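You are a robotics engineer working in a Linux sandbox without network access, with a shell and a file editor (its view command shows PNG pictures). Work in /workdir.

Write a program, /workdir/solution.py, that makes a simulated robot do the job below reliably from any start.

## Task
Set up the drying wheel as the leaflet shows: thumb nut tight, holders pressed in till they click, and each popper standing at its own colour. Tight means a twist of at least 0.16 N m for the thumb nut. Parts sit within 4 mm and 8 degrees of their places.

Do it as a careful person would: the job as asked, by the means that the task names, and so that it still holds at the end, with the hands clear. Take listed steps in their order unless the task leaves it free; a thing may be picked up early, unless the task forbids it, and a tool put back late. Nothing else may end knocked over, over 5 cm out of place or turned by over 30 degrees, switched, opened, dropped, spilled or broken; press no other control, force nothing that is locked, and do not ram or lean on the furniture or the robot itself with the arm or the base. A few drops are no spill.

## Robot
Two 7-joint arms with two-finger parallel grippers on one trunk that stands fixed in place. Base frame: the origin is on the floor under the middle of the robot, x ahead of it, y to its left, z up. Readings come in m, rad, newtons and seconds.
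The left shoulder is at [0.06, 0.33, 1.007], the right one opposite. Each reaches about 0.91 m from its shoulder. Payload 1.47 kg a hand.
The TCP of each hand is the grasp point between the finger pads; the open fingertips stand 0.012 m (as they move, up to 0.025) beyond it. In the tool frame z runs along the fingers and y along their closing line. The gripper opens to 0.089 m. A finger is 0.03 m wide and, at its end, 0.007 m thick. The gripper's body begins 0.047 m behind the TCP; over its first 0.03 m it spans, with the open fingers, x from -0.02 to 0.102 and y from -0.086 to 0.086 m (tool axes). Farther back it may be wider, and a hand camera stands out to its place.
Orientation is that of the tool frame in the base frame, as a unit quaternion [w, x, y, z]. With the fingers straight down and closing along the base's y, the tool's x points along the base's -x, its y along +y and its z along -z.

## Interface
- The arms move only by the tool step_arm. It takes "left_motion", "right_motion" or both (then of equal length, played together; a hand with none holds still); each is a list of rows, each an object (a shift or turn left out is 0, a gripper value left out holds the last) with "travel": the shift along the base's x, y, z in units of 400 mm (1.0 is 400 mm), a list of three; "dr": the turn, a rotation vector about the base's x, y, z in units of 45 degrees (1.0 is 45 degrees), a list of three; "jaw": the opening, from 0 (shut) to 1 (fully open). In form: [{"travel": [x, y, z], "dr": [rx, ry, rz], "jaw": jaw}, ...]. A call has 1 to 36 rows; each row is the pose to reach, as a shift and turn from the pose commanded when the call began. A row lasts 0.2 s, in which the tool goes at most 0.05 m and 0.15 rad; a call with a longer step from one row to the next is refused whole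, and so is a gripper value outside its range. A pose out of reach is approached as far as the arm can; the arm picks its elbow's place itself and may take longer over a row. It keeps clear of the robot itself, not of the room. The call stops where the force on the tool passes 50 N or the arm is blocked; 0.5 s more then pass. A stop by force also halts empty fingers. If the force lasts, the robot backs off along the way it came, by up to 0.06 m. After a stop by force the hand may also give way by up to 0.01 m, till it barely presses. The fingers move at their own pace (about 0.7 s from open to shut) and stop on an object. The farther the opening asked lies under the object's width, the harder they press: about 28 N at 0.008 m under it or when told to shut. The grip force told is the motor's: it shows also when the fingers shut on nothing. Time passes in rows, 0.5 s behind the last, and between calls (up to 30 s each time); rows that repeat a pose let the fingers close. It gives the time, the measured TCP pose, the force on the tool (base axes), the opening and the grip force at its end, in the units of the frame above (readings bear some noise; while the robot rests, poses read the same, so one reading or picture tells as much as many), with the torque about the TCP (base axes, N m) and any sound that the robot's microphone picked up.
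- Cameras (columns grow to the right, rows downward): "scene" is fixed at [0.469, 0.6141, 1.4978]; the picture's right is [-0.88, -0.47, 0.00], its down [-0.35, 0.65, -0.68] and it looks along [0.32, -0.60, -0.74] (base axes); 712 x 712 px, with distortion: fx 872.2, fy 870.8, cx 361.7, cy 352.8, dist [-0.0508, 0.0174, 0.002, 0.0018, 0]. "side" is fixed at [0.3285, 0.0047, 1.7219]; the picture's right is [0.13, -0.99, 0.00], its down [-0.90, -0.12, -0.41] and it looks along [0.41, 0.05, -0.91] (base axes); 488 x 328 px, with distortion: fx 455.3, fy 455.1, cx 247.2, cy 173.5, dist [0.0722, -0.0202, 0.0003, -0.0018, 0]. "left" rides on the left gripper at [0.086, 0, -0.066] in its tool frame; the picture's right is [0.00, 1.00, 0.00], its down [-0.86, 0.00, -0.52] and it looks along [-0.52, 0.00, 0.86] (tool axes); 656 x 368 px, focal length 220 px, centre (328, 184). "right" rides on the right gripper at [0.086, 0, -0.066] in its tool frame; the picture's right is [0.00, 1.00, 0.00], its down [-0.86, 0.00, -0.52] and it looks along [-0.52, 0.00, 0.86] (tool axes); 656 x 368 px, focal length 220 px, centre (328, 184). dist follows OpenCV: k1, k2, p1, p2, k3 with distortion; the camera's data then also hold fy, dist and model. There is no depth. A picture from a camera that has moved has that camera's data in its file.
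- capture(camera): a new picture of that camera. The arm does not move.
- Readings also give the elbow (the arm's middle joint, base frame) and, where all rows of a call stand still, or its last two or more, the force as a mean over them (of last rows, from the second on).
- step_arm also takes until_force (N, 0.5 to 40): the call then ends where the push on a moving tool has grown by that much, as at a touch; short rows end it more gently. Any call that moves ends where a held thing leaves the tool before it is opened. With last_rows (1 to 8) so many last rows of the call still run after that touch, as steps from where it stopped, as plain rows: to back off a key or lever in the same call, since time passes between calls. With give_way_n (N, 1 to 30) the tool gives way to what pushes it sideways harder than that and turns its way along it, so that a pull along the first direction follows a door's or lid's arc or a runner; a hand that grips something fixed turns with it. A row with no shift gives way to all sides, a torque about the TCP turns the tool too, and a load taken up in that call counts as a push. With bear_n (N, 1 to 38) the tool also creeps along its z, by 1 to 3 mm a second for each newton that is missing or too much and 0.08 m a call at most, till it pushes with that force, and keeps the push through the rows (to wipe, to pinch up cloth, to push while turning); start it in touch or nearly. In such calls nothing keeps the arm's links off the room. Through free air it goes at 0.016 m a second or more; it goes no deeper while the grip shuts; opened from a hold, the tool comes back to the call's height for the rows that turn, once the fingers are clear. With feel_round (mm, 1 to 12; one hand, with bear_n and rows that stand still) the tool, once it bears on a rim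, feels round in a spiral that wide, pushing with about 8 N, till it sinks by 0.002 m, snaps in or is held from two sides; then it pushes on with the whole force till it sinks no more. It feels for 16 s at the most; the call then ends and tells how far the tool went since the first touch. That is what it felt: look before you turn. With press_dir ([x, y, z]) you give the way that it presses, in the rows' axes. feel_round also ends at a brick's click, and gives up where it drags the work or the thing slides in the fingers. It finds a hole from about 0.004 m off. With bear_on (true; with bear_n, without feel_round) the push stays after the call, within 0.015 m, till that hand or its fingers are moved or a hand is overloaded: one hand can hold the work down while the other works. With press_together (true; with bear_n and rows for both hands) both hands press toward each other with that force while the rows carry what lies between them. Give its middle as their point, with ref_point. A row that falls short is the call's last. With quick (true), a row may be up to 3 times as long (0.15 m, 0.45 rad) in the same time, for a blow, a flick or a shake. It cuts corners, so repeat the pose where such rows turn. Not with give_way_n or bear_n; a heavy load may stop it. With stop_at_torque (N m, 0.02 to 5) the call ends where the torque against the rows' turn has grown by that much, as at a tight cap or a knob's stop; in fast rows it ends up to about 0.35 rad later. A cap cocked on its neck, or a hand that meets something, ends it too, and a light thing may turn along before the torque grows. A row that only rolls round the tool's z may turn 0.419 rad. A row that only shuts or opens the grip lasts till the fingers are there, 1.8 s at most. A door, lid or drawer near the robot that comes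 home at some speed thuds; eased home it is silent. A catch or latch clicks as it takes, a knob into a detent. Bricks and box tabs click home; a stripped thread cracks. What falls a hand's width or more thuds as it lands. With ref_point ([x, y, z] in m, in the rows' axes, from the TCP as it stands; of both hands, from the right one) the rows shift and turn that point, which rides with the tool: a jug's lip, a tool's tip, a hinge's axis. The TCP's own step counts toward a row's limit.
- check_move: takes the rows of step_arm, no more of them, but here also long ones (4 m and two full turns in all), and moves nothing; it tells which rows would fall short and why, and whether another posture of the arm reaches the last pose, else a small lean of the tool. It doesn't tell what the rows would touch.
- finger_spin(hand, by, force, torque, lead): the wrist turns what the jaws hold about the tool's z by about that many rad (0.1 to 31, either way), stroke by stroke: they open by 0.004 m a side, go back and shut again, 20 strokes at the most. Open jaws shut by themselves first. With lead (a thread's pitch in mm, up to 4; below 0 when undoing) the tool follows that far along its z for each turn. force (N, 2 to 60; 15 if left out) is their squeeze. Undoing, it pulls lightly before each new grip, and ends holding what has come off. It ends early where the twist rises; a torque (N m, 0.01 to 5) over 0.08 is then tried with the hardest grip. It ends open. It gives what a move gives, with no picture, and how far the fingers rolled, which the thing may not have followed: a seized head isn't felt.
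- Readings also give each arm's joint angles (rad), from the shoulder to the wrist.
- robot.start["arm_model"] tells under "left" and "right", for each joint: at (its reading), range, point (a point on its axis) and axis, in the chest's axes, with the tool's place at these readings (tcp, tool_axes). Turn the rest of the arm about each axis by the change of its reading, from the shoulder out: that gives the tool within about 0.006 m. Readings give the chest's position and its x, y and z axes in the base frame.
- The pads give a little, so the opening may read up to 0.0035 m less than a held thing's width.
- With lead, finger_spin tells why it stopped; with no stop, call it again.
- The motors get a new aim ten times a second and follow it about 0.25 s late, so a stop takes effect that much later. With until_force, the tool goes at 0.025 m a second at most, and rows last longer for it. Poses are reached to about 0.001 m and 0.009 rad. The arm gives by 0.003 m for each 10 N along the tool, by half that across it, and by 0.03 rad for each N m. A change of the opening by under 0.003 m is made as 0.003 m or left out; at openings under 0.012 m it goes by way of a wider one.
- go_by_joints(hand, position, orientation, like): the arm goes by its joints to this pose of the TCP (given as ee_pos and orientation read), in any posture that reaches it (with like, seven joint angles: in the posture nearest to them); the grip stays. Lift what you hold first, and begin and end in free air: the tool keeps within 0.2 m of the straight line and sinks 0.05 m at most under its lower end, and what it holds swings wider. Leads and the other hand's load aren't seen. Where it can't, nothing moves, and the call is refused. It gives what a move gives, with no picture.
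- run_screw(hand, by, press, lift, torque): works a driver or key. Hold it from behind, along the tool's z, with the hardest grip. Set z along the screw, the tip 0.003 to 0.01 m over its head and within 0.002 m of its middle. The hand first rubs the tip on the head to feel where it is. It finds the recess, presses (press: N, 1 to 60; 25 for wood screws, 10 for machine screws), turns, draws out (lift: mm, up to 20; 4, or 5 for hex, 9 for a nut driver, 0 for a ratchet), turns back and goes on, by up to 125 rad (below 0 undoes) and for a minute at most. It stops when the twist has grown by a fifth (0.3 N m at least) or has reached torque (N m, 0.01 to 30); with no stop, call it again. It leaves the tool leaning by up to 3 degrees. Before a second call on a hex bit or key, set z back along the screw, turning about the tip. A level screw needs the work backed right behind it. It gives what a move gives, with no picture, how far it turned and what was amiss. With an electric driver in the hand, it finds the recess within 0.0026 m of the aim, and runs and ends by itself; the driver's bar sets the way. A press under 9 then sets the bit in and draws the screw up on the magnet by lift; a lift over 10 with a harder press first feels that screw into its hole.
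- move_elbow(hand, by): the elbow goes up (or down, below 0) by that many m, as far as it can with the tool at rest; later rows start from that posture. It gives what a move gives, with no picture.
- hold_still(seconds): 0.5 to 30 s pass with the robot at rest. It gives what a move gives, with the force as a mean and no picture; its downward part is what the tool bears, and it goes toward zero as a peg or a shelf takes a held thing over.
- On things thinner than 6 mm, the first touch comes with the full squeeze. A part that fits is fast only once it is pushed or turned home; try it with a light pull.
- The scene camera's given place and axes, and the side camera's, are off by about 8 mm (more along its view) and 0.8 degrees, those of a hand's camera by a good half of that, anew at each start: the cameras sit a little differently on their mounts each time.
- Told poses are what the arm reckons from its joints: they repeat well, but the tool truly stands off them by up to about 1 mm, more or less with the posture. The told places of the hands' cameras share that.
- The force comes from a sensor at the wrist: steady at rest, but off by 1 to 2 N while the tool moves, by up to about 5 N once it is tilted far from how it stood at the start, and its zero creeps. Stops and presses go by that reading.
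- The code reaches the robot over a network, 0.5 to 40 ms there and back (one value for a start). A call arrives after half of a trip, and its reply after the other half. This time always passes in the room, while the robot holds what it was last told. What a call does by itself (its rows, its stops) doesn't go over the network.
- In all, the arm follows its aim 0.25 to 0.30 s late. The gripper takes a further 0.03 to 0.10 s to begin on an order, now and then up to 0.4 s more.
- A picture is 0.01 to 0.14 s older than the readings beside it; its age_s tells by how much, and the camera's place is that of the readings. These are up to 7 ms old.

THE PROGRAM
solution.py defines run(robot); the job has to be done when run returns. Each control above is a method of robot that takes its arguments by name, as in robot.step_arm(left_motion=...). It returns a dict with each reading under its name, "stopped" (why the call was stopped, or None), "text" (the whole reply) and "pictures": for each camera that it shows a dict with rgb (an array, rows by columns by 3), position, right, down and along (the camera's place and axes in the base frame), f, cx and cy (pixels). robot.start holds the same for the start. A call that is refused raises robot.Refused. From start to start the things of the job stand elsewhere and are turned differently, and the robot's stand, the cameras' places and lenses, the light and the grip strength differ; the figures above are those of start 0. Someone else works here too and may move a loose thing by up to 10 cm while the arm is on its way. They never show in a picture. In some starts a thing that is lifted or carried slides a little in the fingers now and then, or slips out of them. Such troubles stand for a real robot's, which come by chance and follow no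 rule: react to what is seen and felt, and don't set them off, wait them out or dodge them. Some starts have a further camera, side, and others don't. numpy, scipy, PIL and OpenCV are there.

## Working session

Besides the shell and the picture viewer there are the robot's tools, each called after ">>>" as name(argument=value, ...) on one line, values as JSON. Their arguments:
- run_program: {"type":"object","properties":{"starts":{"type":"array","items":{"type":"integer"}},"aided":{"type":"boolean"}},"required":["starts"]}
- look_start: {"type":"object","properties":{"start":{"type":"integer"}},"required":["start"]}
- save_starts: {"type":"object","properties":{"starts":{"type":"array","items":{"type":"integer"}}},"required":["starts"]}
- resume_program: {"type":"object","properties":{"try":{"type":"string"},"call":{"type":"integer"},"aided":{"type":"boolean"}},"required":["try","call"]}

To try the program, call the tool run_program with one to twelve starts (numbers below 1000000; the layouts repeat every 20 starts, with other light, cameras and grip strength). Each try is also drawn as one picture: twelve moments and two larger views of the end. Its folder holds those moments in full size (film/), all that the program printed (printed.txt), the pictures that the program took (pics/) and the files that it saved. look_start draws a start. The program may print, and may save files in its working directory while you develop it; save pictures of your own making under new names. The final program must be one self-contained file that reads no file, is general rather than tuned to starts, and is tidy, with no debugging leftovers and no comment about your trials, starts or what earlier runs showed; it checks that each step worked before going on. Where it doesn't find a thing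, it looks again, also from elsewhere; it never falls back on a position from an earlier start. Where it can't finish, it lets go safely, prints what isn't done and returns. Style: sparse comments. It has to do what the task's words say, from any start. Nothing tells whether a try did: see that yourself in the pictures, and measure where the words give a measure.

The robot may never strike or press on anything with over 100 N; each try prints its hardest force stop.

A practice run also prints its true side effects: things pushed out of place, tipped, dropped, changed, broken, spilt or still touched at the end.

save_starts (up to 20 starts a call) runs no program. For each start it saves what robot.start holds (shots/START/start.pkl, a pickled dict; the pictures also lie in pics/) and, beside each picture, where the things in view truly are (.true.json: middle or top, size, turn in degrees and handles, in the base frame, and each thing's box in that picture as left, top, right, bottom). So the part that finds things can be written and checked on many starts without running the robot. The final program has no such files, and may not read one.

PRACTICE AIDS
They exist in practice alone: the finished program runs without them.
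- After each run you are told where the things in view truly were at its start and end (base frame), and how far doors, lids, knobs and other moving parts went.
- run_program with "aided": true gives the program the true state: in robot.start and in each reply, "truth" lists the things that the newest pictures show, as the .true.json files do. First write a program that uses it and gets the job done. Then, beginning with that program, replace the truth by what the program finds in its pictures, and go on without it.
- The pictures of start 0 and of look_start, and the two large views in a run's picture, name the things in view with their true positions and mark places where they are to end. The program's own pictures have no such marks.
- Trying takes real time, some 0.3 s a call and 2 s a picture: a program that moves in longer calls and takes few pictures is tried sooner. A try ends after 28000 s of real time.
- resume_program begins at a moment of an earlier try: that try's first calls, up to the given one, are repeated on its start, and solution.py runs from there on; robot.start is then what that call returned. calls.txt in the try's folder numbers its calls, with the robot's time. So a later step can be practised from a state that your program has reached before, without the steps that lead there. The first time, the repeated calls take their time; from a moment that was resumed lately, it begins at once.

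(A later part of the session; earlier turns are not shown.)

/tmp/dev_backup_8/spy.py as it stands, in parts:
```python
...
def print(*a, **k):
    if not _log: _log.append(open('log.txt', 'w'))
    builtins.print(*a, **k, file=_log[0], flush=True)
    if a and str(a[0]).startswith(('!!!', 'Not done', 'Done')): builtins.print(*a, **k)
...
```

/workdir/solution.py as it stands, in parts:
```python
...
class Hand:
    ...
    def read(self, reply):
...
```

>>> run_program(starts=[46,47,48,49,50,51,52,53,54,55,56,57])

```text
start 46: the program ran to its end; ended at 967 s after 579 calls; force stops 0; side effects: none; picture: runs/048_start46/film.png
truly, at the start (base frame, m): turner motor middle [0.676, 0.025, 0.801], turned -90.0 degrees; drying wheel middle [0.756, -0.155, 0.761], turned -150.0 degrees; clamp collar middle [0.596, -0.11, 0.753], turned -90.0 degrees; popper middle [0.741, 0.215, 0.806], turned 60.0 degrees; popper middle [0.811, 0.27, 0.806], turned 85.0 degrees; popper middle [0.741, 0.16, 0.806], turned 110.0 degrees; popper middle [0.811, 0.16, 0.806], turned 60.0 degrees; popper middle [0.811, 0.215, 0.806], turned 85.0 degrees; popper middle [0.741, 0.27, 0.806], turned 110.0 degrees; thumb nut middle [0.596, -0.185, 0.757], turned -90.0 degrees; lure holder middle [0.656, 0.27, 0.768], turned -90.0 degrees; lure holder middle [0.656, 0.215, 0.768], turned -90.0 degrees; lure holder middle [0.656, 0.16, 0.768], turned -90.0 degrees; lure holder middle [0.586, 0.27, 0.768], turned -90.0 degrees; lure holder middle [0.586, 0.215, 0.768], turned -90.0 degrees; lure holder middle [0.586, 0.16, 0.768], turned -90.0 degrees
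truly, at the end (base frame, m): turner motor middle [0.676, 0.025, 0.801], turned -90.0 degrees; drying wheel middle [0.676, 0.026, 0.823], turned -90.0 degrees; clamp collar middle [0.676, 0.025, 0.839], turned -116.0 degrees; popper middle [0.675, -0.04, 0.879], turned -11.0 degrees; popper middle [0.732, -0.007, 0.879], turned 96.0 degrees; popper middle [0.732, 0.058, 0.879], turned 153.0 degrees; popper middle [0.676, 0.091, 0.879], turned 33.0 degrees; popper middle [0.62, 0.058, 0.879], turned 68.0 degrees; popper middle [0.619, -0.007, 0.879], turned 64.0 degrees; thumb nut middle [0.676, 0.025, 0.851], turned -68.0 degrees; lure holder middle [0.62, 0.058, 0.826], turned -48.0 degrees; lure holder middle [0.675, -0.039, 0.826], turned -87.0 degrees; lure holder middle [0.676, 0.091, 0.826], turned -80.0 degrees; lure holder middle [0.619, -0.007, 0.826], turned -52.0 degrees; lure holder middle [0.732, 0.058, 0.826], turned -77.0 degrees; lure holder middle [0.732, -0.007, 0.826], turned -117.0 degrees
Done.

start 47: the program ran to its end; ended at 930 s after 563 calls; force stops 0; side effects: none; picture: runs/048_start47/film.png
truly, at the start (base frame, m): turner motor middle [0.676, 0.025, 0.801], turned -90.0 degrees; drying wheel middle [0.756, -0.155, 0.761], turned -150.0 degrees; clamp collar middle [0.596, -0.11, 0.753], turned -90.0 degrees; popper middle [0.741, 0.215, 0.806], turned 60.0 degrees; popper middle [0.811, 0.27, 0.806], turned 85.0 degrees; popper middle [0.741, 0.16, 0.806], turned 110.0 degrees; popper middle [0.811, 0.16, 0.806], turned 60.0 degrees; popper middle [0.811, 0.215, 0.806], turned 85.0 degrees; popper middle [0.741, 0.27, 0.806], turned 110.0 degrees; thumb nut middle [0.596, -0.185, 0.757], turned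 -90.0 degrees; lure holder middle [0.656, 0.27, 0.768], turned -90.0 degrees; lure holder middle [0.656, 0.215, 0.768], turned -90.0 degrees; lure holder middle [0.656, 0.16, 0.768], turned -90.0 degrees; lure holder middle [0.586, 0.27, 0.768], turned -90.0 degrees; lure holder middle [0.586, 0.215, 0.768], turned -90.0 degrees; lure holder middle [0.586, 0.16, 0.768], turned -90.0 degrees
truly, at the end (base frame, m): turner motor middle [0.676, 0.025, 0.801], turned -90.0 degrees; drying wheel middle [0.676, 0.025, 0.823], turned -90.0 degrees; clamp collar middle [0.676, 0.025, 0.839], turned -117.0 degrees; popper middle [0.676, -0.039, 0.879], turned -11.0 degrees; popper middle [0.732, -0.007, 0.879], turned 94.0 degrees; popper middle [0.733, 0.058, 0.879], turned 154.0 degrees; popper middle [0.676, 0.09, 0.879], turned 33.0 degrees; popper middle [0.62, 0.058, 0.879], turned 68.0 degrees; popper middle [0.62, -0.007, 0.879], turned 64.0 degrees; thumb nut middle [0.676, 0.025, 0.851], turned -64.0 degrees; lure holder middle [0.62, 0.058, 0.826], turned -48.0 degrees; lure holder middle [0.676, -0.04, 0.826], turned -88.0 degrees; lure holder middle [0.676, 0.09, 0.826], turned -82.0 degrees; lure holder middle [0.62, -0.007, 0.826], turned -54.0 degrees; lure holder middle [0.732, -0.007, 0.826], turned -112.0 degrees; lure holder middle [0.732, 0.058, 0.826], turned -81.0 degrees
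Done.

start 48: the program ran to its end; ended at 909 s after 550 calls; force stops 0; side effects: none; picture: runs/048_start48/film.png
truly, at the start (base frame, m): turner motor middle [0.676, 0.025, 0.801], turned -90.0 degrees; drying wheel middle [0.756, -0.155, 0.761], turned -150.0 degrees; clamp collar middle [0.596, -0.11, 0.753], turned -90.0 degrees; popper middle [0.741, 0.215, 0.806], turned 60.0 degrees; popper middle [0.811, 0.27, 0.806], turned 85.0 degrees; popper middle [0.741, 0.16, 0.806], turned 110.0 degrees; popper middle [0.811, 0.16, 0.806], turned 60.0 degrees; popper middle [0.811, 0.215, 0.806], turned 85.0 degrees; popper middle [0.741, 0.27, 0.806], turned 110.0 degrees; thumb nut middle [0.596, -0.185, 0.757], turned -90.0 degrees; lure holder middle [0.656, 0.27, 0.768], turned -90.0 degrees; lure holder middle [0.656, 0.215, 0.768], turned -90.0 degrees; lure holder middle [0.656, 0.16, 0.768], turned -90.0 degrees; lure holder middle [0.586, 0.27, 0.768], turned -90.0 degrees; lure holder middle [0.586, 0.215, 0.768], turned -90.0 degrees; lure holder middle [0.586, 0.16, 0.768], turned -90.0 degrees
truly, at the end (base frame, m): turner motor middle [0.676, 0.025, 0.801], turned -90.0 degrees; drying wheel middle [0.676, 0.025, 0.823], turned -91.0 degrees; clamp collar middle [0.676, 0.025, 0.839], turned -117.0 degrees; popper middle [0.675, -0.04, 0.879], turned -12.0 degrees; popper middle [0.732, -0.008, 0.879], turned 94.0 degrees; popper middle [0.732, 0.057, 0.879], turned 151.0 degrees; popper middle [0.676, 0.09, 0.879], turned 32.0 degrees; popper middle [0.62, 0.058, 0.879], turned 68.0 degrees; popper middle [0.619, -0.007, 0.879], turned 64.0 degrees; thumb nut middle [0.676, 0.025, 0.851], turned -65.0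 degrees; lure holder middle [0.62, 0.058, 0.826], turned -50.0 degrees; lure holder middle [0.675, -0.04, 0.826], turned -89.0 degrees; lure holder middle [0.676, 0.09, 0.826], turned -83.0 degrees; lure holder middle [0.619, -0.007, 0.826], turned -54.0 degrees; lure holder middle [0.732, 0.057, 0.826], turned -78.0 degrees; lure holder middle [0.732, -0.008, 0.826], turned -118.0 degrees
Done.

start 49: the program ran to its end; ended at 1019 s after 629 calls; force stops 0; side effects: none; picture: runs/048_start49/film.png
truly, at the start (base frame, m): turner motor middle [0.676, 0.025, 0.801], turned -90.0 degrees; drying wheel middle [0.756, -0.155, 0.761], turned -150.0 degrees; clamp collar middle [0.596, -0.11, 0.753], turned -90.0 degrees; popper middle [0.741, 0.215, 0.806], turned 60.0 degrees; popper middle [0.811, 0.27, 0.806], turned 85.0 degrees; popper middle [0.741, 0.16, 0.806], turned 110.0 degrees; popper middle [0.811, 0.16, 0.806], turned 60.0 degrees; popper middle [0.811, 0.215, 0.806], turned 85.0 degrees; popper middle [0.741, 0.27, 0.806], turned 110.0 degrees; thumb nut middle [0.596, -0.185, 0.757], turned -90.0 degrees; lure holder middle [0.656, 0.27, 0.768], turned -90.0 degrees; lure holder middle [0.656, 0.215, 0.768], turned -90.0 degrees; lure holder middle [0.656, 0.16, 0.768], turned -90.0 degrees; lure holder middle [0.586, 0.27, 0.768], turned -90.0 degrees; lure holder middle [0.586, 0.215, 0.768], turned -90.0 degrees; lure holder middle [0.586, 0.16, 0.768], turned -90.0 degrees
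truly, at the end (base frame, m): turner motor middle [0.676, 0.025, 0.801], turned -90.0 degrees; drying wheel middle [0.676, 0.025, 0.823], turned -91.0 degrees; clamp collar middle [0.676, 0.025, 0.839], turned -115.0 degrees; popper middle [0.675, -0.04, 0.879], turned -11.0 degrees; popper middle [0.732, -0.008, 0.879], turned 95.0 degrees; popper middle [0.732, 0.057, 0.879], turned 153.0 degrees; popper middle [0.676, 0.091, 0.879], turned 33.0 degrees; popper middle [0.62, 0.058, 0.879], turned 68.0 degrees; popper middle [0.619, -0.007, 0.879], turned 63.0 degrees; thumb nut middle [0.676, 0.025, 0.851], turned -65.0 degrees; lure holder middle [0.62, 0.058, 0.826], turned -50.0 degrees; lure holder middle [0.675, -0.04, 0.826], turned -74.0 degrees; lure holder middle [0.676, 0.09, 0.826], turned -84.0 degrees; lure holder middle [0.619, -0.007, 0.826], turned -55.0 degrees; lure holder middle [0.732, 0.057, 0.826], turned -73.0 degrees; lure holder middle [0.732, -0.008, 0.826], turned -119.0 degrees
Done.

start 50: the program ran to its end; ended at 1092 s after 671 calls; force stops 1, the hardest at 50 N; side effects: none; picture: runs/048_start50/film.png
truly, at the start (base frame, m): turner motor middle [0.67, 0.027, 0.801], turned -92.0 degrees; drying wheel middle [0.745, -0.155, 0.761], turned -152.0 degrees; clamp collar middle [0.587, -0.105, 0.753], turned -92.0 degrees; popper middle [0.741, 0.216, 0.806], turned 58.0 degrees; popper middle [0.812, 0.269, 0.806], turned 83.0 degrees; popper middle [0.739, 0.161, 0.806], turned 108.0 degrees; popper middle [0.809, 0.159, 0.806], turned 58.0 degrees; popper middle [0.811, 0.214, 0.806], turned 83.0 degrees; popper middle [0.742, 0.27, 0.806], turned 108.0 degrees; thumb nut middle [0.584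, -0.18, 0.757], turned -92.0 degrees; lure holder middle [0.657, 0.273, 0.768], turned -92.0 degrees; lure holder middle [0.656, 0.218, 0.768], turned -92.0 degrees; lure holder middle [0.654, 0.163, 0.768], turned -92.0 degrees; lure holder middle [0.587, 0.275, 0.768], turned -92.0 degrees; lure holder middle [0.586, 0.22, 0.768], turned -92.0 degrees; lure holder middle [0.584, 0.165, 0.768], turned -92.0 degrees
truly, at the end (base frame, m): turner motor middle [0.671, 0.027, 0.801], turned -92.0 degrees; drying wheel middle [0.671, 0.027, 0.823], turned -90.0 degrees; clamp collar middle [0.671, 0.027, 0.839], turned -117.0 degrees; popper middle [0.67, -0.038, 0.879], turned -14.0 degrees; popper middle [0.727, -0.006, 0.879], turned 94.0 degrees; popper middle [0.727, 0.059, 0.879], turned 153.0 degrees; popper middle [0.67, 0.091, 0.879], turned 29.0 degrees; popper middle [0.614, 0.06, 0.879], turned 67.0 degrees; popper middle [0.614, -0.005, 0.879], turned 62.0 degrees; thumb nut middle [0.671, 0.027, 0.851], turned -67.0 degrees; lure holder middle [0.67, -0.038, 0.826], turned -73.0 degrees; lure holder middle [0.727, -0.006, 0.826], turned -115.0 degrees; lure holder middle [0.615, 0.06, 0.826], turned 173.0 degrees; lure holder middle [0.614, -0.005, 0.826], turned -53.0 degrees; lure holder middle [0.727, 0.059, 0.826], turned -89.0 degrees; lure holder middle [0.671, 0.092, 0.826], turned -119.0 degrees
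Done.

start 51: the program ran to its end; ended at 963 s after 572 calls; force stops 0; side effects: none; picture: runs/048_start51/film.png
truly, at the start (base frame, m): turner motor middle [0.676, 0.025, 0.801], turned -90.0 degrees; drying wheel middle [0.756, -0.155, 0.761], turned -150.0 degrees; clamp collar middle [0.596, -0.11, 0.753], turned -90.0 degrees; popper middle [0.741, 0.215, 0.806], turned 60.0 degrees; popper middle [0.811, 0.27, 0.806], turned 85.0 degrees; popper middle [0.741, 0.16, 0.806], turned 110.0 degrees; popper middle [0.811, 0.16, 0.806], turned 60.0 degrees; popper middle [0.811, 0.215, 0.806], turned 85.0 degrees; popper middle [0.741, 0.27, 0.806], turned 110.0 degrees; thumb nut middle [0.596, -0.185, 0.757], turned -90.0 degrees; lure holder middle [0.656, 0.27, 0.768], turned -90.0 degrees; lure holder middle [0.656, 0.215, 0.768], turned -90.0 degrees; lure holder middle [0.656, 0.16, 0.768], turned -90.0 degrees; lure holder middle [0.586, 0.27, 0.768], turned -90.0 degrees; lure holder middle [0.586, 0.215, 0.768], turned -90.0 degrees; lure holder middle [0.586, 0.16, 0.768], turned -90.0 degrees
truly, at the end (base frame, m): turner motor middle [0.676, 0.025, 0.801], turned -90.0 degrees; drying wheel middle [0.676, 0.025, 0.823], turned -91.0 degrees; clamp collar middle [0.676, 0.025, 0.839], turned -118.0 degrees; popper middle [0.675, -0.04, 0.879], turned -10.0 degrees; popper middle [0.732, -0.009, 0.879], turned 94.0 degrees; popper middle [0.733, 0.056, 0.879], turned 153.0 degrees; popper middle [0.678, 0.09, 0.879], turned 34.0 degrees; popper middle [0.62, 0.059, 0.879], turned 69.0 degrees; popper middle [0.619, -0.006, 0.879], turned 64.0 degrees; thumb nut middle [0.676, 0.025, 0.851], turned -65.0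 degrees; lure holder middle [0.62, 0.059, 0.826], turned -48.0 degrees; lure holder middle [0.675, -0.04, 0.826], turned -87.0 degrees; lure holder middle [0.677, 0.09, 0.826], turned -83.0 degrees; lure holder middle [0.619, -0.006, 0.826], turned -54.0 degrees; lure holder middle [0.733, 0.056, 0.826], turned -88.0 degrees; lure holder middle [0.732, -0.009, 0.826], turned -118.0 degrees
Done.

start 52: the program ran to its end; ended at 949 s after 548 calls; force stops 0; side effects: none; picture: runs/048_start52/film.png
truly, at the start (base frame, m): turner motor middle [0.676, 0.025, 0.801], turned -90.0 degrees; drying wheel middle [0.756, -0.155, 0.761], turned -150.0 degrees; clamp collar middle [0.596, -0.11, 0.753], turned -90.0 degrees; popper middle [0.741, 0.215, 0.806], turned 60.0 degrees; popper middle [0.811, 0.27, 0.806], turned 85.0 degrees; popper middle [0.741, 0.16, 0.806], turned 110.0 degrees; popper middle [0.811, 0.16, 0.806], turned 60.0 degrees; popper middle [0.811, 0.215, 0.806], turned 85.0 degrees; popper middle [0.741, 0.27, 0.806], turned 110.0 degrees; thumb nut middle [0.596, -0.185, 0.757], turned -90.0 degrees; lure holder middle [0.656, 0.27, 0.768], turned -90.0 degrees; lure holder middle [0.656, 0.215, 0.768], turned -90.0 degrees; lure holder middle [0.656, 0.16, 0.768], turned -90.0 degrees; lure holder middle [0.586, 0.27, 0.768], turned -90.0 degrees; lure holder middle [0.586, 0.215, 0.768], turned -90.0 degrees; lure holder middle [0.586, 0.16, 0.768], turned -90.0 degrees
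truly, at the end (base frame, m): turner motor middle [0.676, 0.025, 0.801], turned -90.0 degrees; drying wheel middle [0.676, 0.025, 0.823], turned -90.0 degrees; clamp collar middle [0.676, 0.025, 0.839], turned -116.0 degrees; popper middle [0.676, -0.04, 0.879], turned -11.0 degrees; popper middle [0.732, -0.008, 0.879], turned 103.0 degrees; popper middle [0.733, 0.057, 0.879], turned 154.0 degrees; popper middle [0.677, 0.09, 0.879], turned 20.0 degrees; popper middle [0.62, 0.058, 0.879], turned 68.0 degrees; popper middle [0.62, -0.007, 0.879], turned 64.0 degrees; thumb nut middle [0.676, 0.025, 0.851], turned -65.0 degrees; lure holder middle [0.62, 0.058, 0.826], turned -48.0 degrees; lure holder middle [0.676, -0.04, 0.826], turned -87.0 degrees; lure holder middle [0.677, 0.09, 0.826], turned -82.0 degrees; lure holder middle [0.62, -0.007, 0.826], turned -54.0 degrees; lure holder middle [0.732, -0.008, 0.826], turned -113.0 degrees; lure holder middle [0.733, 0.057, 0.826], turned -82.0 degrees
Done.

start 53: the program ran to its end; ended at 906 s after 527 calls; force stops 0; side effects: none; picture: runs/048_start53/film.png
truly, at the start (base frame, m): turner motor middle [0.676, 0.025, 0.801], turned -90.0 degrees; drying wheel middle [0.756, -0.155, 0.761], turned -150.0 degrees; clamp collar middle [0.596, -0.11, 0.753], turned -90.0 degrees; popper middle [0.741, 0.215, 0.806], turned 60.0 degrees; popper middle [0.811, 0.27, 0.806], turned 85.0 degrees; popper middle [0.741, 0.16, 0.806], turned 110.0 degrees; popper middle [0.811, 0.16, 0.806], turned 60.0 degrees; popper middle [0.811, 0.215, 0.806], turned 85.0 degrees; popper middle [0.741, 0.27, 0.806], turned 110.0 degrees; thumb nut middle [0.596, -0.185, 0.757], turned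 -90.0 degrees; lure holder middle [0.656, 0.27, 0.768], turned -90.0 degrees; lure holder middle [0.656, 0.215, 0.768], turned -90.0 degrees; lure holder middle [0.656, 0.16, 0.768], turned -90.0 degrees; lure holder middle [0.586, 0.27, 0.768], turned -90.0 degrees; lure holder middle [0.586, 0.215, 0.768], turned -90.0 degrees; lure holder middle [0.586, 0.16, 0.768], turned -90.0 degrees
truly, at the end (base frame, m): turner motor middle [0.676, 0.024, 0.801], turned -90.0 degrees; drying wheel middle [0.676, 0.025, 0.823], turned -91.0 degrees; clamp collar middle [0.676, 0.025, 0.839], turned -124.0 degrees; popper middle [0.675, -0.04, 0.879], turned -11.0 degrees; popper middle [0.732, -0.009, 0.879], turned 94.0 degrees; popper middle [0.733, 0.056, 0.879], turned 153.0 degrees; popper middle [0.677, 0.09, 0.879], turned 33.0 degrees; popper middle [0.619, 0.058, 0.879], turned 68.0 degrees; popper middle [0.619, -0.006, 0.879], turned 64.0 degrees; thumb nut middle [0.676, 0.024, 0.851], turned -63.0 degrees; lure holder middle [0.619, -0.007, 0.826], turned -36.0 degrees; lure holder middle [0.677, 0.09, 0.826], turned -80.0 degrees; lure holder middle [0.674, -0.04, 0.826], turned -97.0 degrees; lure holder middle [0.62, 0.058, 0.826], turned -72.0 degrees; lure holder middle [0.731, -0.009, 0.826], turned -114.0 degrees; lure holder middle [0.733, 0.056, 0.826], turned -83.0 degrees
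Done.

start 54: the program ran to its end; ended at 955 s after 575 calls; force stops 0; side effects: none; picture: runs/048_start54/film.png
truly, at the start (base frame, m): turner motor middle [0.676, 0.025, 0.801], turned -90.0 degrees; drying wheel middle [0.756, -0.155, 0.761], turned -150.0 degrees; clamp collar middle [0.596, -0.11, 0.753], turned -90.0 degrees; popper middle [0.741, 0.215, 0.806], turned 60.0 degrees; popper middle [0.811, 0.27, 0.806], turned 85.0 degrees; popper middle [0.741, 0.16, 0.806], turned 110.0 degrees; popper middle [0.811, 0.16, 0.806], turned 60.0 degrees; popper middle [0.811, 0.215, 0.806], turned 85.0 degrees; popper middle [0.741, 0.27, 0.806], turned 110.0 degrees; thumb nut middle [0.596, -0.185, 0.757], turned -90.0 degrees; lure holder middle [0.656, 0.27, 0.768], turned -90.0 degrees; lure holder middle [0.656, 0.215, 0.768], turned -90.0 degrees; lure holder middle [0.656, 0.16, 0.768], turned -90.0 degrees; lure holder middle [0.586, 0.27, 0.768], turned -90.0 degrees; lure holder middle [0.586, 0.215, 0.768], turned -90.0 degrees; lure holder middle [0.586, 0.16, 0.768], turned -90.0 degrees
truly, at the end (base frame, m): turner motor middle [0.676, 0.025, 0.801], turned -90.0 degrees; drying wheel middle [0.676, 0.025, 0.823], turned -91.0 degrees; clamp collar middle [0.676, 0.025, 0.839], turned -118.0 degrees; popper middle [0.674, -0.04, 0.879], turned -12.0 degrees; popper middle [0.731, -0.009, 0.879], turned 93.0 degrees; popper middle [0.733, 0.056, 0.879], turned 151.0 degrees; popper middle [0.677, 0.09, 0.879], turned 33.0 degrees; popper middle [0.62, 0.058, 0.879], turned 68.0 degrees; popper middle [0.618, -0.007, 0.879], turned 114.0 degrees; thumb nut middle [0.676, 0.025, 0.851], turned -79.0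 degrees; lure holder middle [0.674, -0.04, 0.826], turned -74.0 degrees; lure holder middle [0.731, -0.009, 0.826], turned -76.0 degrees; lure holder middle [0.62, 0.058, 0.826], turned 162.0 degrees; lure holder middle [0.619, -0.007, 0.826], turned -52.0 degrees; lure holder middle [0.677, 0.09, 0.826], turned -127.0 degrees; lure holder middle [0.733, 0.056, 0.826], turned -85.0 degrees
Done.

start 55: the program ran to its end; ended at 921 s after 559 calls; force stops 0; side effects: none; picture: runs/048_start55/film.png
truly, at the start (base frame, m): turner motor middle [0.676, 0.025, 0.801], turned -90.0 degrees; drying wheel middle [0.756, -0.155, 0.761], turned -150.0 degrees; clamp collar middle [0.596, -0.11, 0.753], turned -90.0 degrees; popper middle [0.741, 0.215, 0.806], turned 60.0 degrees; popper middle [0.811, 0.27, 0.806], turned 85.0 degrees; popper middle [0.741, 0.16, 0.806], turned 110.0 degrees; popper middle [0.811, 0.16, 0.806], turned 60.0 degrees; popper middle [0.811, 0.215, 0.806], turned 85.0 degrees; popper middle [0.741, 0.27, 0.806], turned 110.0 degrees; thumb nut middle [0.596, -0.185, 0.757], turned -90.0 degrees; lure holder middle [0.656, 0.27, 0.768], turned -90.0 degrees; lure holder middle [0.656, 0.215, 0.768], turned -90.0 degrees; lure holder middle [0.656, 0.16, 0.768], turned -90.0 degrees; lure holder middle [0.586, 0.27, 0.768], turned -90.0 degrees; lure holder middle [0.586, 0.215, 0.768], turned -90.0 degrees; lure holder middle [0.586, 0.16, 0.768], turned -90.0 degrees
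truly, at the end (base frame, m): turner motor middle [0.676, 0.025, 0.801], turned -90.0 degrees; drying wheel middle [0.676, 0.026, 0.823], turned -91.0 degrees; clamp collar middle [0.676, 0.026, 0.839], turned -115.0 degrees; popper middle [0.676, -0.039, 0.879], turned -11.0 degrees; popper middle [0.733, -0.008, 0.879], turned 96.0 degrees; popper middle [0.733, 0.057, 0.879], turned 153.0 degrees; popper middle [0.677, 0.091, 0.879], turned 22.0 degrees; popper middle [0.621, 0.06, 0.879], turned 69.0 degrees; popper middle [0.62, -0.006, 0.879], turned 64.0 degrees; thumb nut middle [0.676, 0.025, 0.851], turned -65.0 degrees; lure holder middle [0.621, 0.059, 0.826], turned -48.0 degrees; lure holder middle [0.676, -0.039, 0.826], turned -87.0 degrees; lure holder middle [0.677, 0.091, 0.826], turned -81.0 degrees; lure holder middle [0.62, -0.006, 0.826], turned -54.0 degrees; lure holder middle [0.733, 0.057, 0.826], turned -76.0 degrees; lure holder middle [0.732, -0.008, 0.826], turned -118.0 degrees
Done.

start 56: the program ran to its end; ended at 967 s after 577 calls; force stops 0; side effects: none; picture: runs/048_start56/film.png
truly, at the start (base frame, m): turner motor middle [0.676, 0.025, 0.801], turned -90.0 degrees; drying wheel middle [0.756, -0.155, 0.761], turned -150.0 degrees; clamp collar middle [0.596, -0.11, 0.753], turned -90.0 degrees; popper middle [0.741, 0.215, 0.806], turned 60.0 degrees; popper middle [0.811, 0.27, 0.806], turned 85.0 degrees; popper middle [0.741, 0.16, 0.806], turned 110.0 degrees; popper middle [0.811, 0.16, 0.806], turned 60.0 degrees; popper middle [0.811, 0.215, 0.806], turned 85.0 degrees; popper middle [0.741, 0.27, 0.806], turned 110.0 degrees; thumb nut middle [0.596, -0.185, 0.757], turned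 -90.0 degrees; lure holder middle [0.656, 0.27, 0.768], turned -90.0 degrees; lure holder middle [0.656, 0.215, 0.768], turned -90.0 degrees; lure holder middle [0.656, 0.16, 0.768], turned -90.0 degrees; lure holder middle [0.586, 0.27, 0.768], turned -90.0 degrees; lure holder middle [0.586, 0.215, 0.768], turned -90.0 degrees; lure holder middle [0.586, 0.16, 0.768], turned -90.0 degrees
truly, at the end (base frame, m): turner motor middle [0.676, 0.025, 0.801], turned -90.0 degrees; drying wheel middle [0.676, 0.025, 0.823], turned -91.0 degrees; clamp collar middle [0.676, 0.025, 0.839], turned -118.0 degrees; popper middle [0.675, -0.04, 0.879], turned 99.0 degrees; popper middle [0.731, -0.009, 0.879], turned 94.0 degrees; popper middle [0.733, 0.056, 0.879], turned 152.0 degrees; popper middle [0.677, 0.089, 0.879], turned 33.0 degrees; popper middle [0.62, 0.058, 0.879], turned 68.0 degrees; popper middle [0.619, -0.007, 0.879], turned 64.0 degrees; thumb nut middle [0.676, 0.025, 0.851], turned -65.0 degrees; lure holder middle [0.62, 0.058, 0.826], turned -47.0 degrees; lure holder middle [0.675, -0.04, 0.826], turned -88.0 degrees; lure holder middle [0.677, 0.09, 0.826], turned -81.0 degrees; lure holder middle [0.619, -0.007, 0.826], turned -52.0 degrees; lure holder middle [0.731, -0.009, 0.826], turned -113.0 degrees; lure holder middle [0.733, 0.056, 0.826], turned -80.0 degrees
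Done.

start 57: the program ran to its end; ended at 974 s after 590 calls; force stops 0; side effects: none; picture: runs/048_start57/film.png
truly, at the start (base frame, m): turner motor middle [0.676, 0.025, 0.801], turned -90.0 degrees; drying wheel middle [0.756, -0.155, 0.761], turned -150.0 degrees; clamp collar middle [0.596, -0.11, 0.753], turned -90.0 degrees; popper middle [0.741, 0.215, 0.806], turned 60.0 degrees; popper middle [0.811, 0.27, 0.806], turned 85.0 degrees; popper middle [0.741, 0.16, 0.806], turned 110.0 degrees; popper middle [0.811, 0.16, 0.806], turned 60.0 degrees; popper middle [0.811, 0.215, 0.806], turned 85.0 degrees; popper middle [0.741, 0.27, 0.806], turned 110.0 degrees; thumb nut middle [0.596, -0.185, 0.757], turned -90.0 degrees; lure holder middle [0.656, 0.27, 0.768], turned -90.0 degrees; lure holder middle [0.656, 0.215, 0.768], turned -90.0 degrees; lure holder middle [0.656, 0.16, 0.768], turned -90.0 degrees; lure holder middle [0.586, 0.27, 0.768], turned -90.0 degrees; lure holder middle [0.586, 0.215, 0.768], turned -90.0 degrees; lure holder middle [0.586, 0.16, 0.768], turned -90.0 degrees
truly, at the end (base frame, m): turner motor middle [0.676, 0.025, 0.801], turned -90.0 degrees; drying wheel middle [0.676, 0.025, 0.823], turned -92.0 degrees; clamp collar middle [0.676, 0.025, 0.839], turned -118.0 degrees; popper middle [0.674, -0.04, 0.879], turned -12.0 degrees; popper middle [0.731, -0.009, 0.879], turned 93.0 degrees; popper middle [0.734, 0.055, 0.879], turned 151.0 degrees; popper middle [0.679, 0.09, 0.879], turned 22.0 degrees; popper middle [0.621, 0.06, 0.879], turned 69.0 degrees; popper middle [0.618, -0.004, 0.879], turned 65.0 degrees; thumb nut middle [0.676, 0.025, 0.851], turned -65.0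 degrees; lure holder middle [0.621, 0.06, 0.826], turned -50.0 degrees; lure holder middle [0.673, -0.04, 0.826], turned -90.0 degrees; lure holder middle [0.679, 0.09, 0.826], turned -85.0 degrees; lure holder middle [0.618, -0.005, 0.826], turned -58.0 degrees; lure holder middle [0.734, 0.055, 0.826], turned -78.0 degrees; lure holder middle [0.731, -0.009, 0.827], turned -120.0 degrees
Done.
```

```bash
cd /workdir; cmp solution.py runs/048_start57/solution.py && echo same; cat runs/048*/printed.txt | sort | uniq -c; ls runs/048_start57 runs/048_start57/film; cat > tmp/t72.py <<'E'
import glob,cv2,numpy as np,sys
ims=[]
for r in sorted(glob.glob('/workdir/runs/%s_*'%sys.argv[1])):
    f=sorted(glob.glob(r+'/pics/*.png'),key=lambda f:int(f.split('/')[-1].split('_')[0]))[-1]
    im=cv2.imread(f); im=np.clip((im/255.)**.7*255,0,255).astype(np.uint8)[54:314,198:458]; im=cv2.resize(im,(390,390),interpolation=cv2.INTER_CUBIC)
    cv2.putText(im,r[-2:],(5,25),0,.8,(0,255,255),2); ims.append(im)
while len(ims)%4: ims.append(ims[0]*0)
cv2.imwrite('/workdir/tmp/a.png',np.vstack([np.hstack(ims[i:i+4]) for i in range(0,len(ims),4)]))
E
python3 tmp/t72.py 048
```

```text
same
     12 Done.
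runs/048_start57:
calls.txt
film
film.png
pics
printed.txt
solution.py

runs/048_start57/film:
00_0s.png
01_26s.png
02_63s.png
03_92s.png
04_119s.png
05_151s.png
06_325s.png
07_402s.png
08_499s.png
09_615s.png
10_803s.png
11_974s.png
```

View /workdir/tmp/a.png

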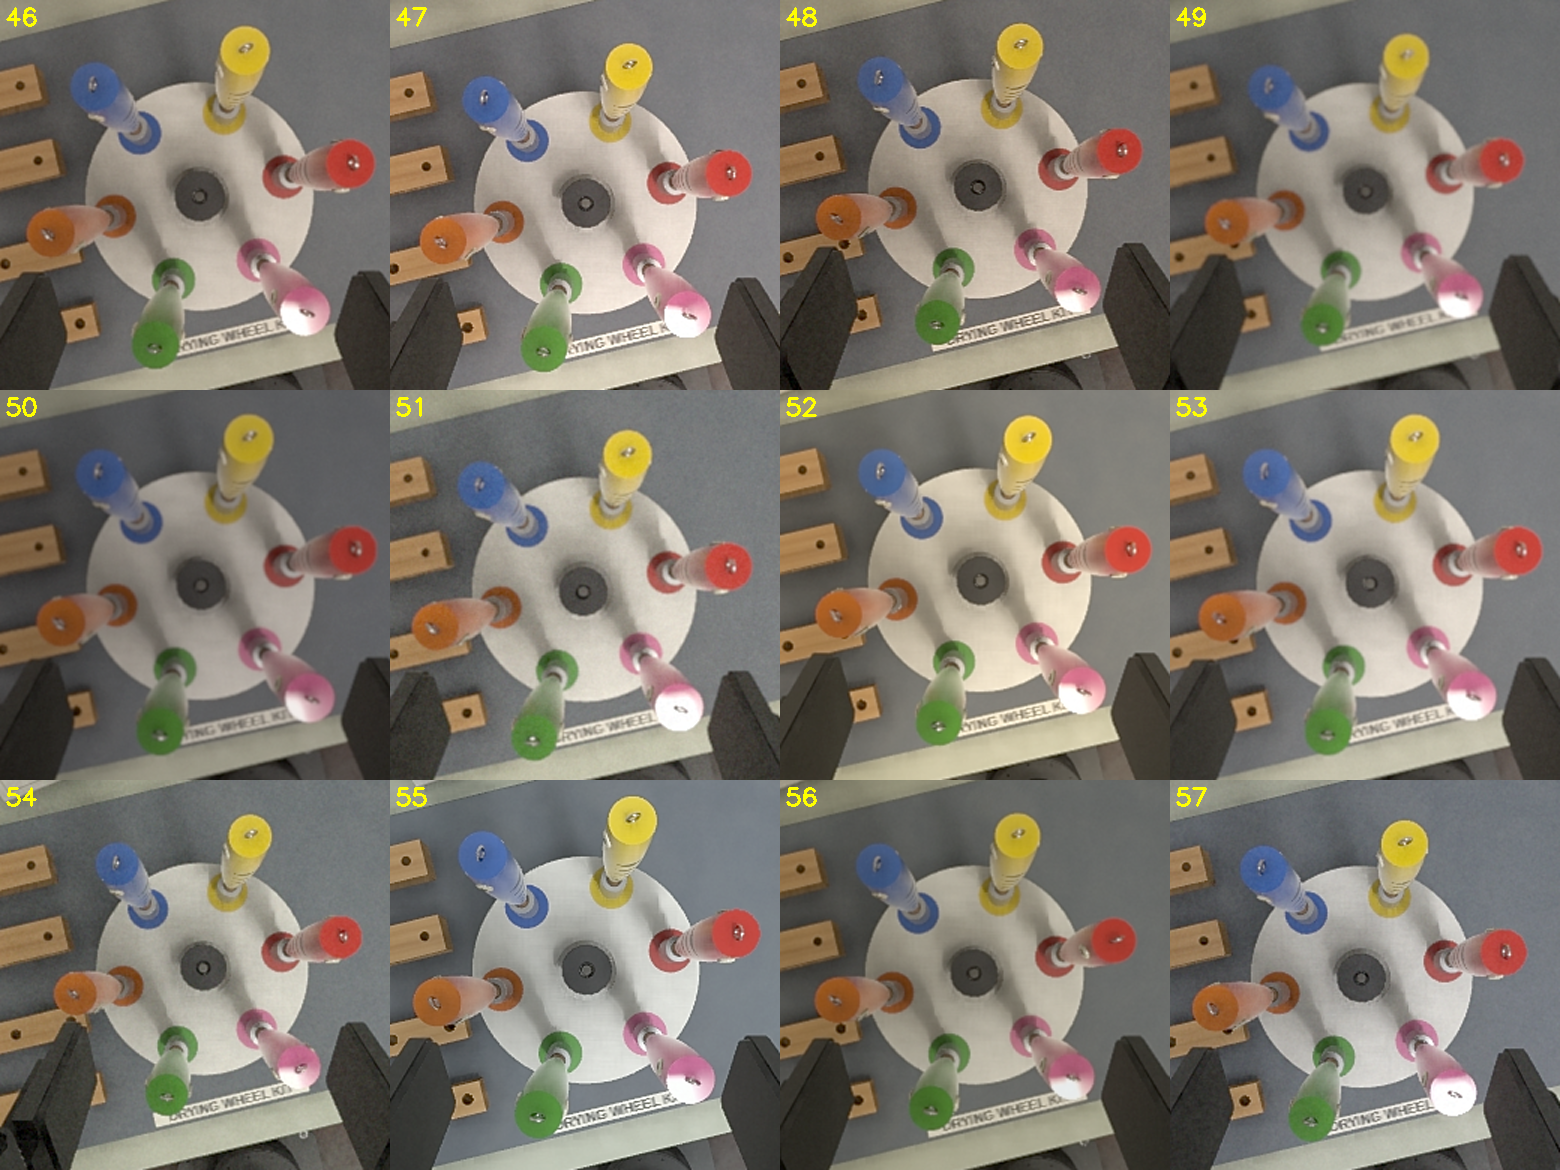

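View /workdir/runs/048_start57/film.png

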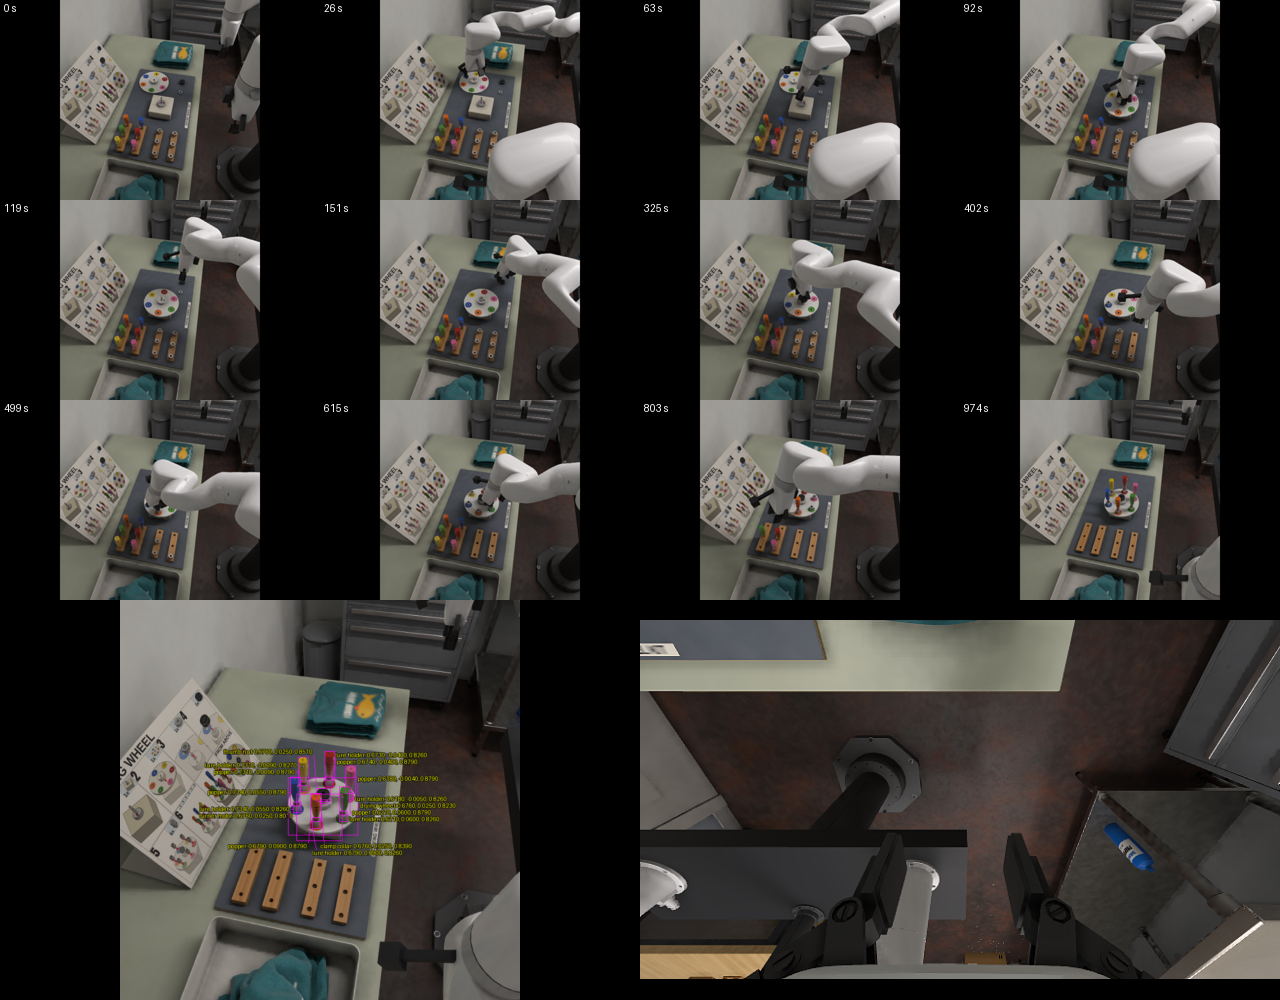

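```bash
cd /workdir && python3 -c "import ast;ast.parse(open('solution.py').read());print('parses')" && wc -l solution.py && grep -nE "truth|open\(|imwrite|pickle|np\.load|np\.save" solution.py; ls -d */ ; ls -dt */*048* 2>/dev/null | head -20
```

```text
parses
1694 solution.py
__pycache__/
dev/
pics/
runs/
shots/
start0/
tmp/
runs/048_start50
runs/048_start49
runs/048_start54
runs/048_start57
runs/048_start47
runs/048_start46
runs/048_start51
runs/048_start56
runs/048_start52
runs/048_start48
runs/048_start53
runs/048_start55
```

```bash
cd /workdir/runs/048_start50 && ls && cat printed.txt && grep -niE "force|stop" calls.txt | grep -viE "until_force|stop_at" | head -20; wc -l calls.txt; head -c 1200 calls.txt
```

```text
calls.txt
film
film.png
pics
printed.txt
solution.py
Done.
671 calls.txt
1 3.5 s go_by_joints
2 6.9 s go_by_joints
3 9.4 s step_arm
4 9.5 s capture
5 12.4 s step_arm
6 13.3 s step_arm
7 13.4 s capture
8 16.4 s step_arm
9 16.4 s capture
10 19.5 s step_arm
11 19.5 s capture
12 21.0 s step_arm
13 21.0 s capture
14 23.6 s step_arm
15 23.7 s capture
16 26.1 s step_arm
17 26.2 s capture
18 27.5 s step_arm
19 32.0 s step_arm
20 32.1 s capture
21 33.7 s step_arm
22 33.7 s capture
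23 35.3 s step_arm
24 35.3 s capture
25 37.5 s step_arm
26 37.5 s capture
27 39.2 s step_arm
28 39.3 s capture
29 40.8 s step_arm
30 40.8 s capture
31 42.2 s step_arm
32 42.2 s capture
33 44.0 s step_arm
34 44.1 s capture
35 54.2 s step_arm
36 54.2 s capture
37 57.0 s step_arm
38 57.1 s capture
39 60.1 s step_arm
40 60.1 s capture
41 62.1 s step_arm
42 66.5 s step_arm
43 66.5 s capture
44 67.7 s step_arm
45 68.7 s step_arm
46 70.8 s step_arm
47 70.9 s capture
48 72.3 s step_arm
49 73.6 s step_arm
50 75.0 s step_arm
51 77.4 s step_arm
52 77.4 s capture
53 78.9 s step_arm
54 78.9 s capture
55 80.2 s step_arm
56 81.2 s step_arm
57 88.5 s step_arm
58 89.7 s step_arm
59 90.7 s step_arm
60 90.7 s capture
61 91.8 s step_arm
62 95.4 s step_arm
63 98.7 s step_arm
64 98.8 s capture
65 101.8 s st
```

```bash
cd /workdir && cmp solution.py runs/048_start50/solution.py && echo identical
```

```text
identical
```

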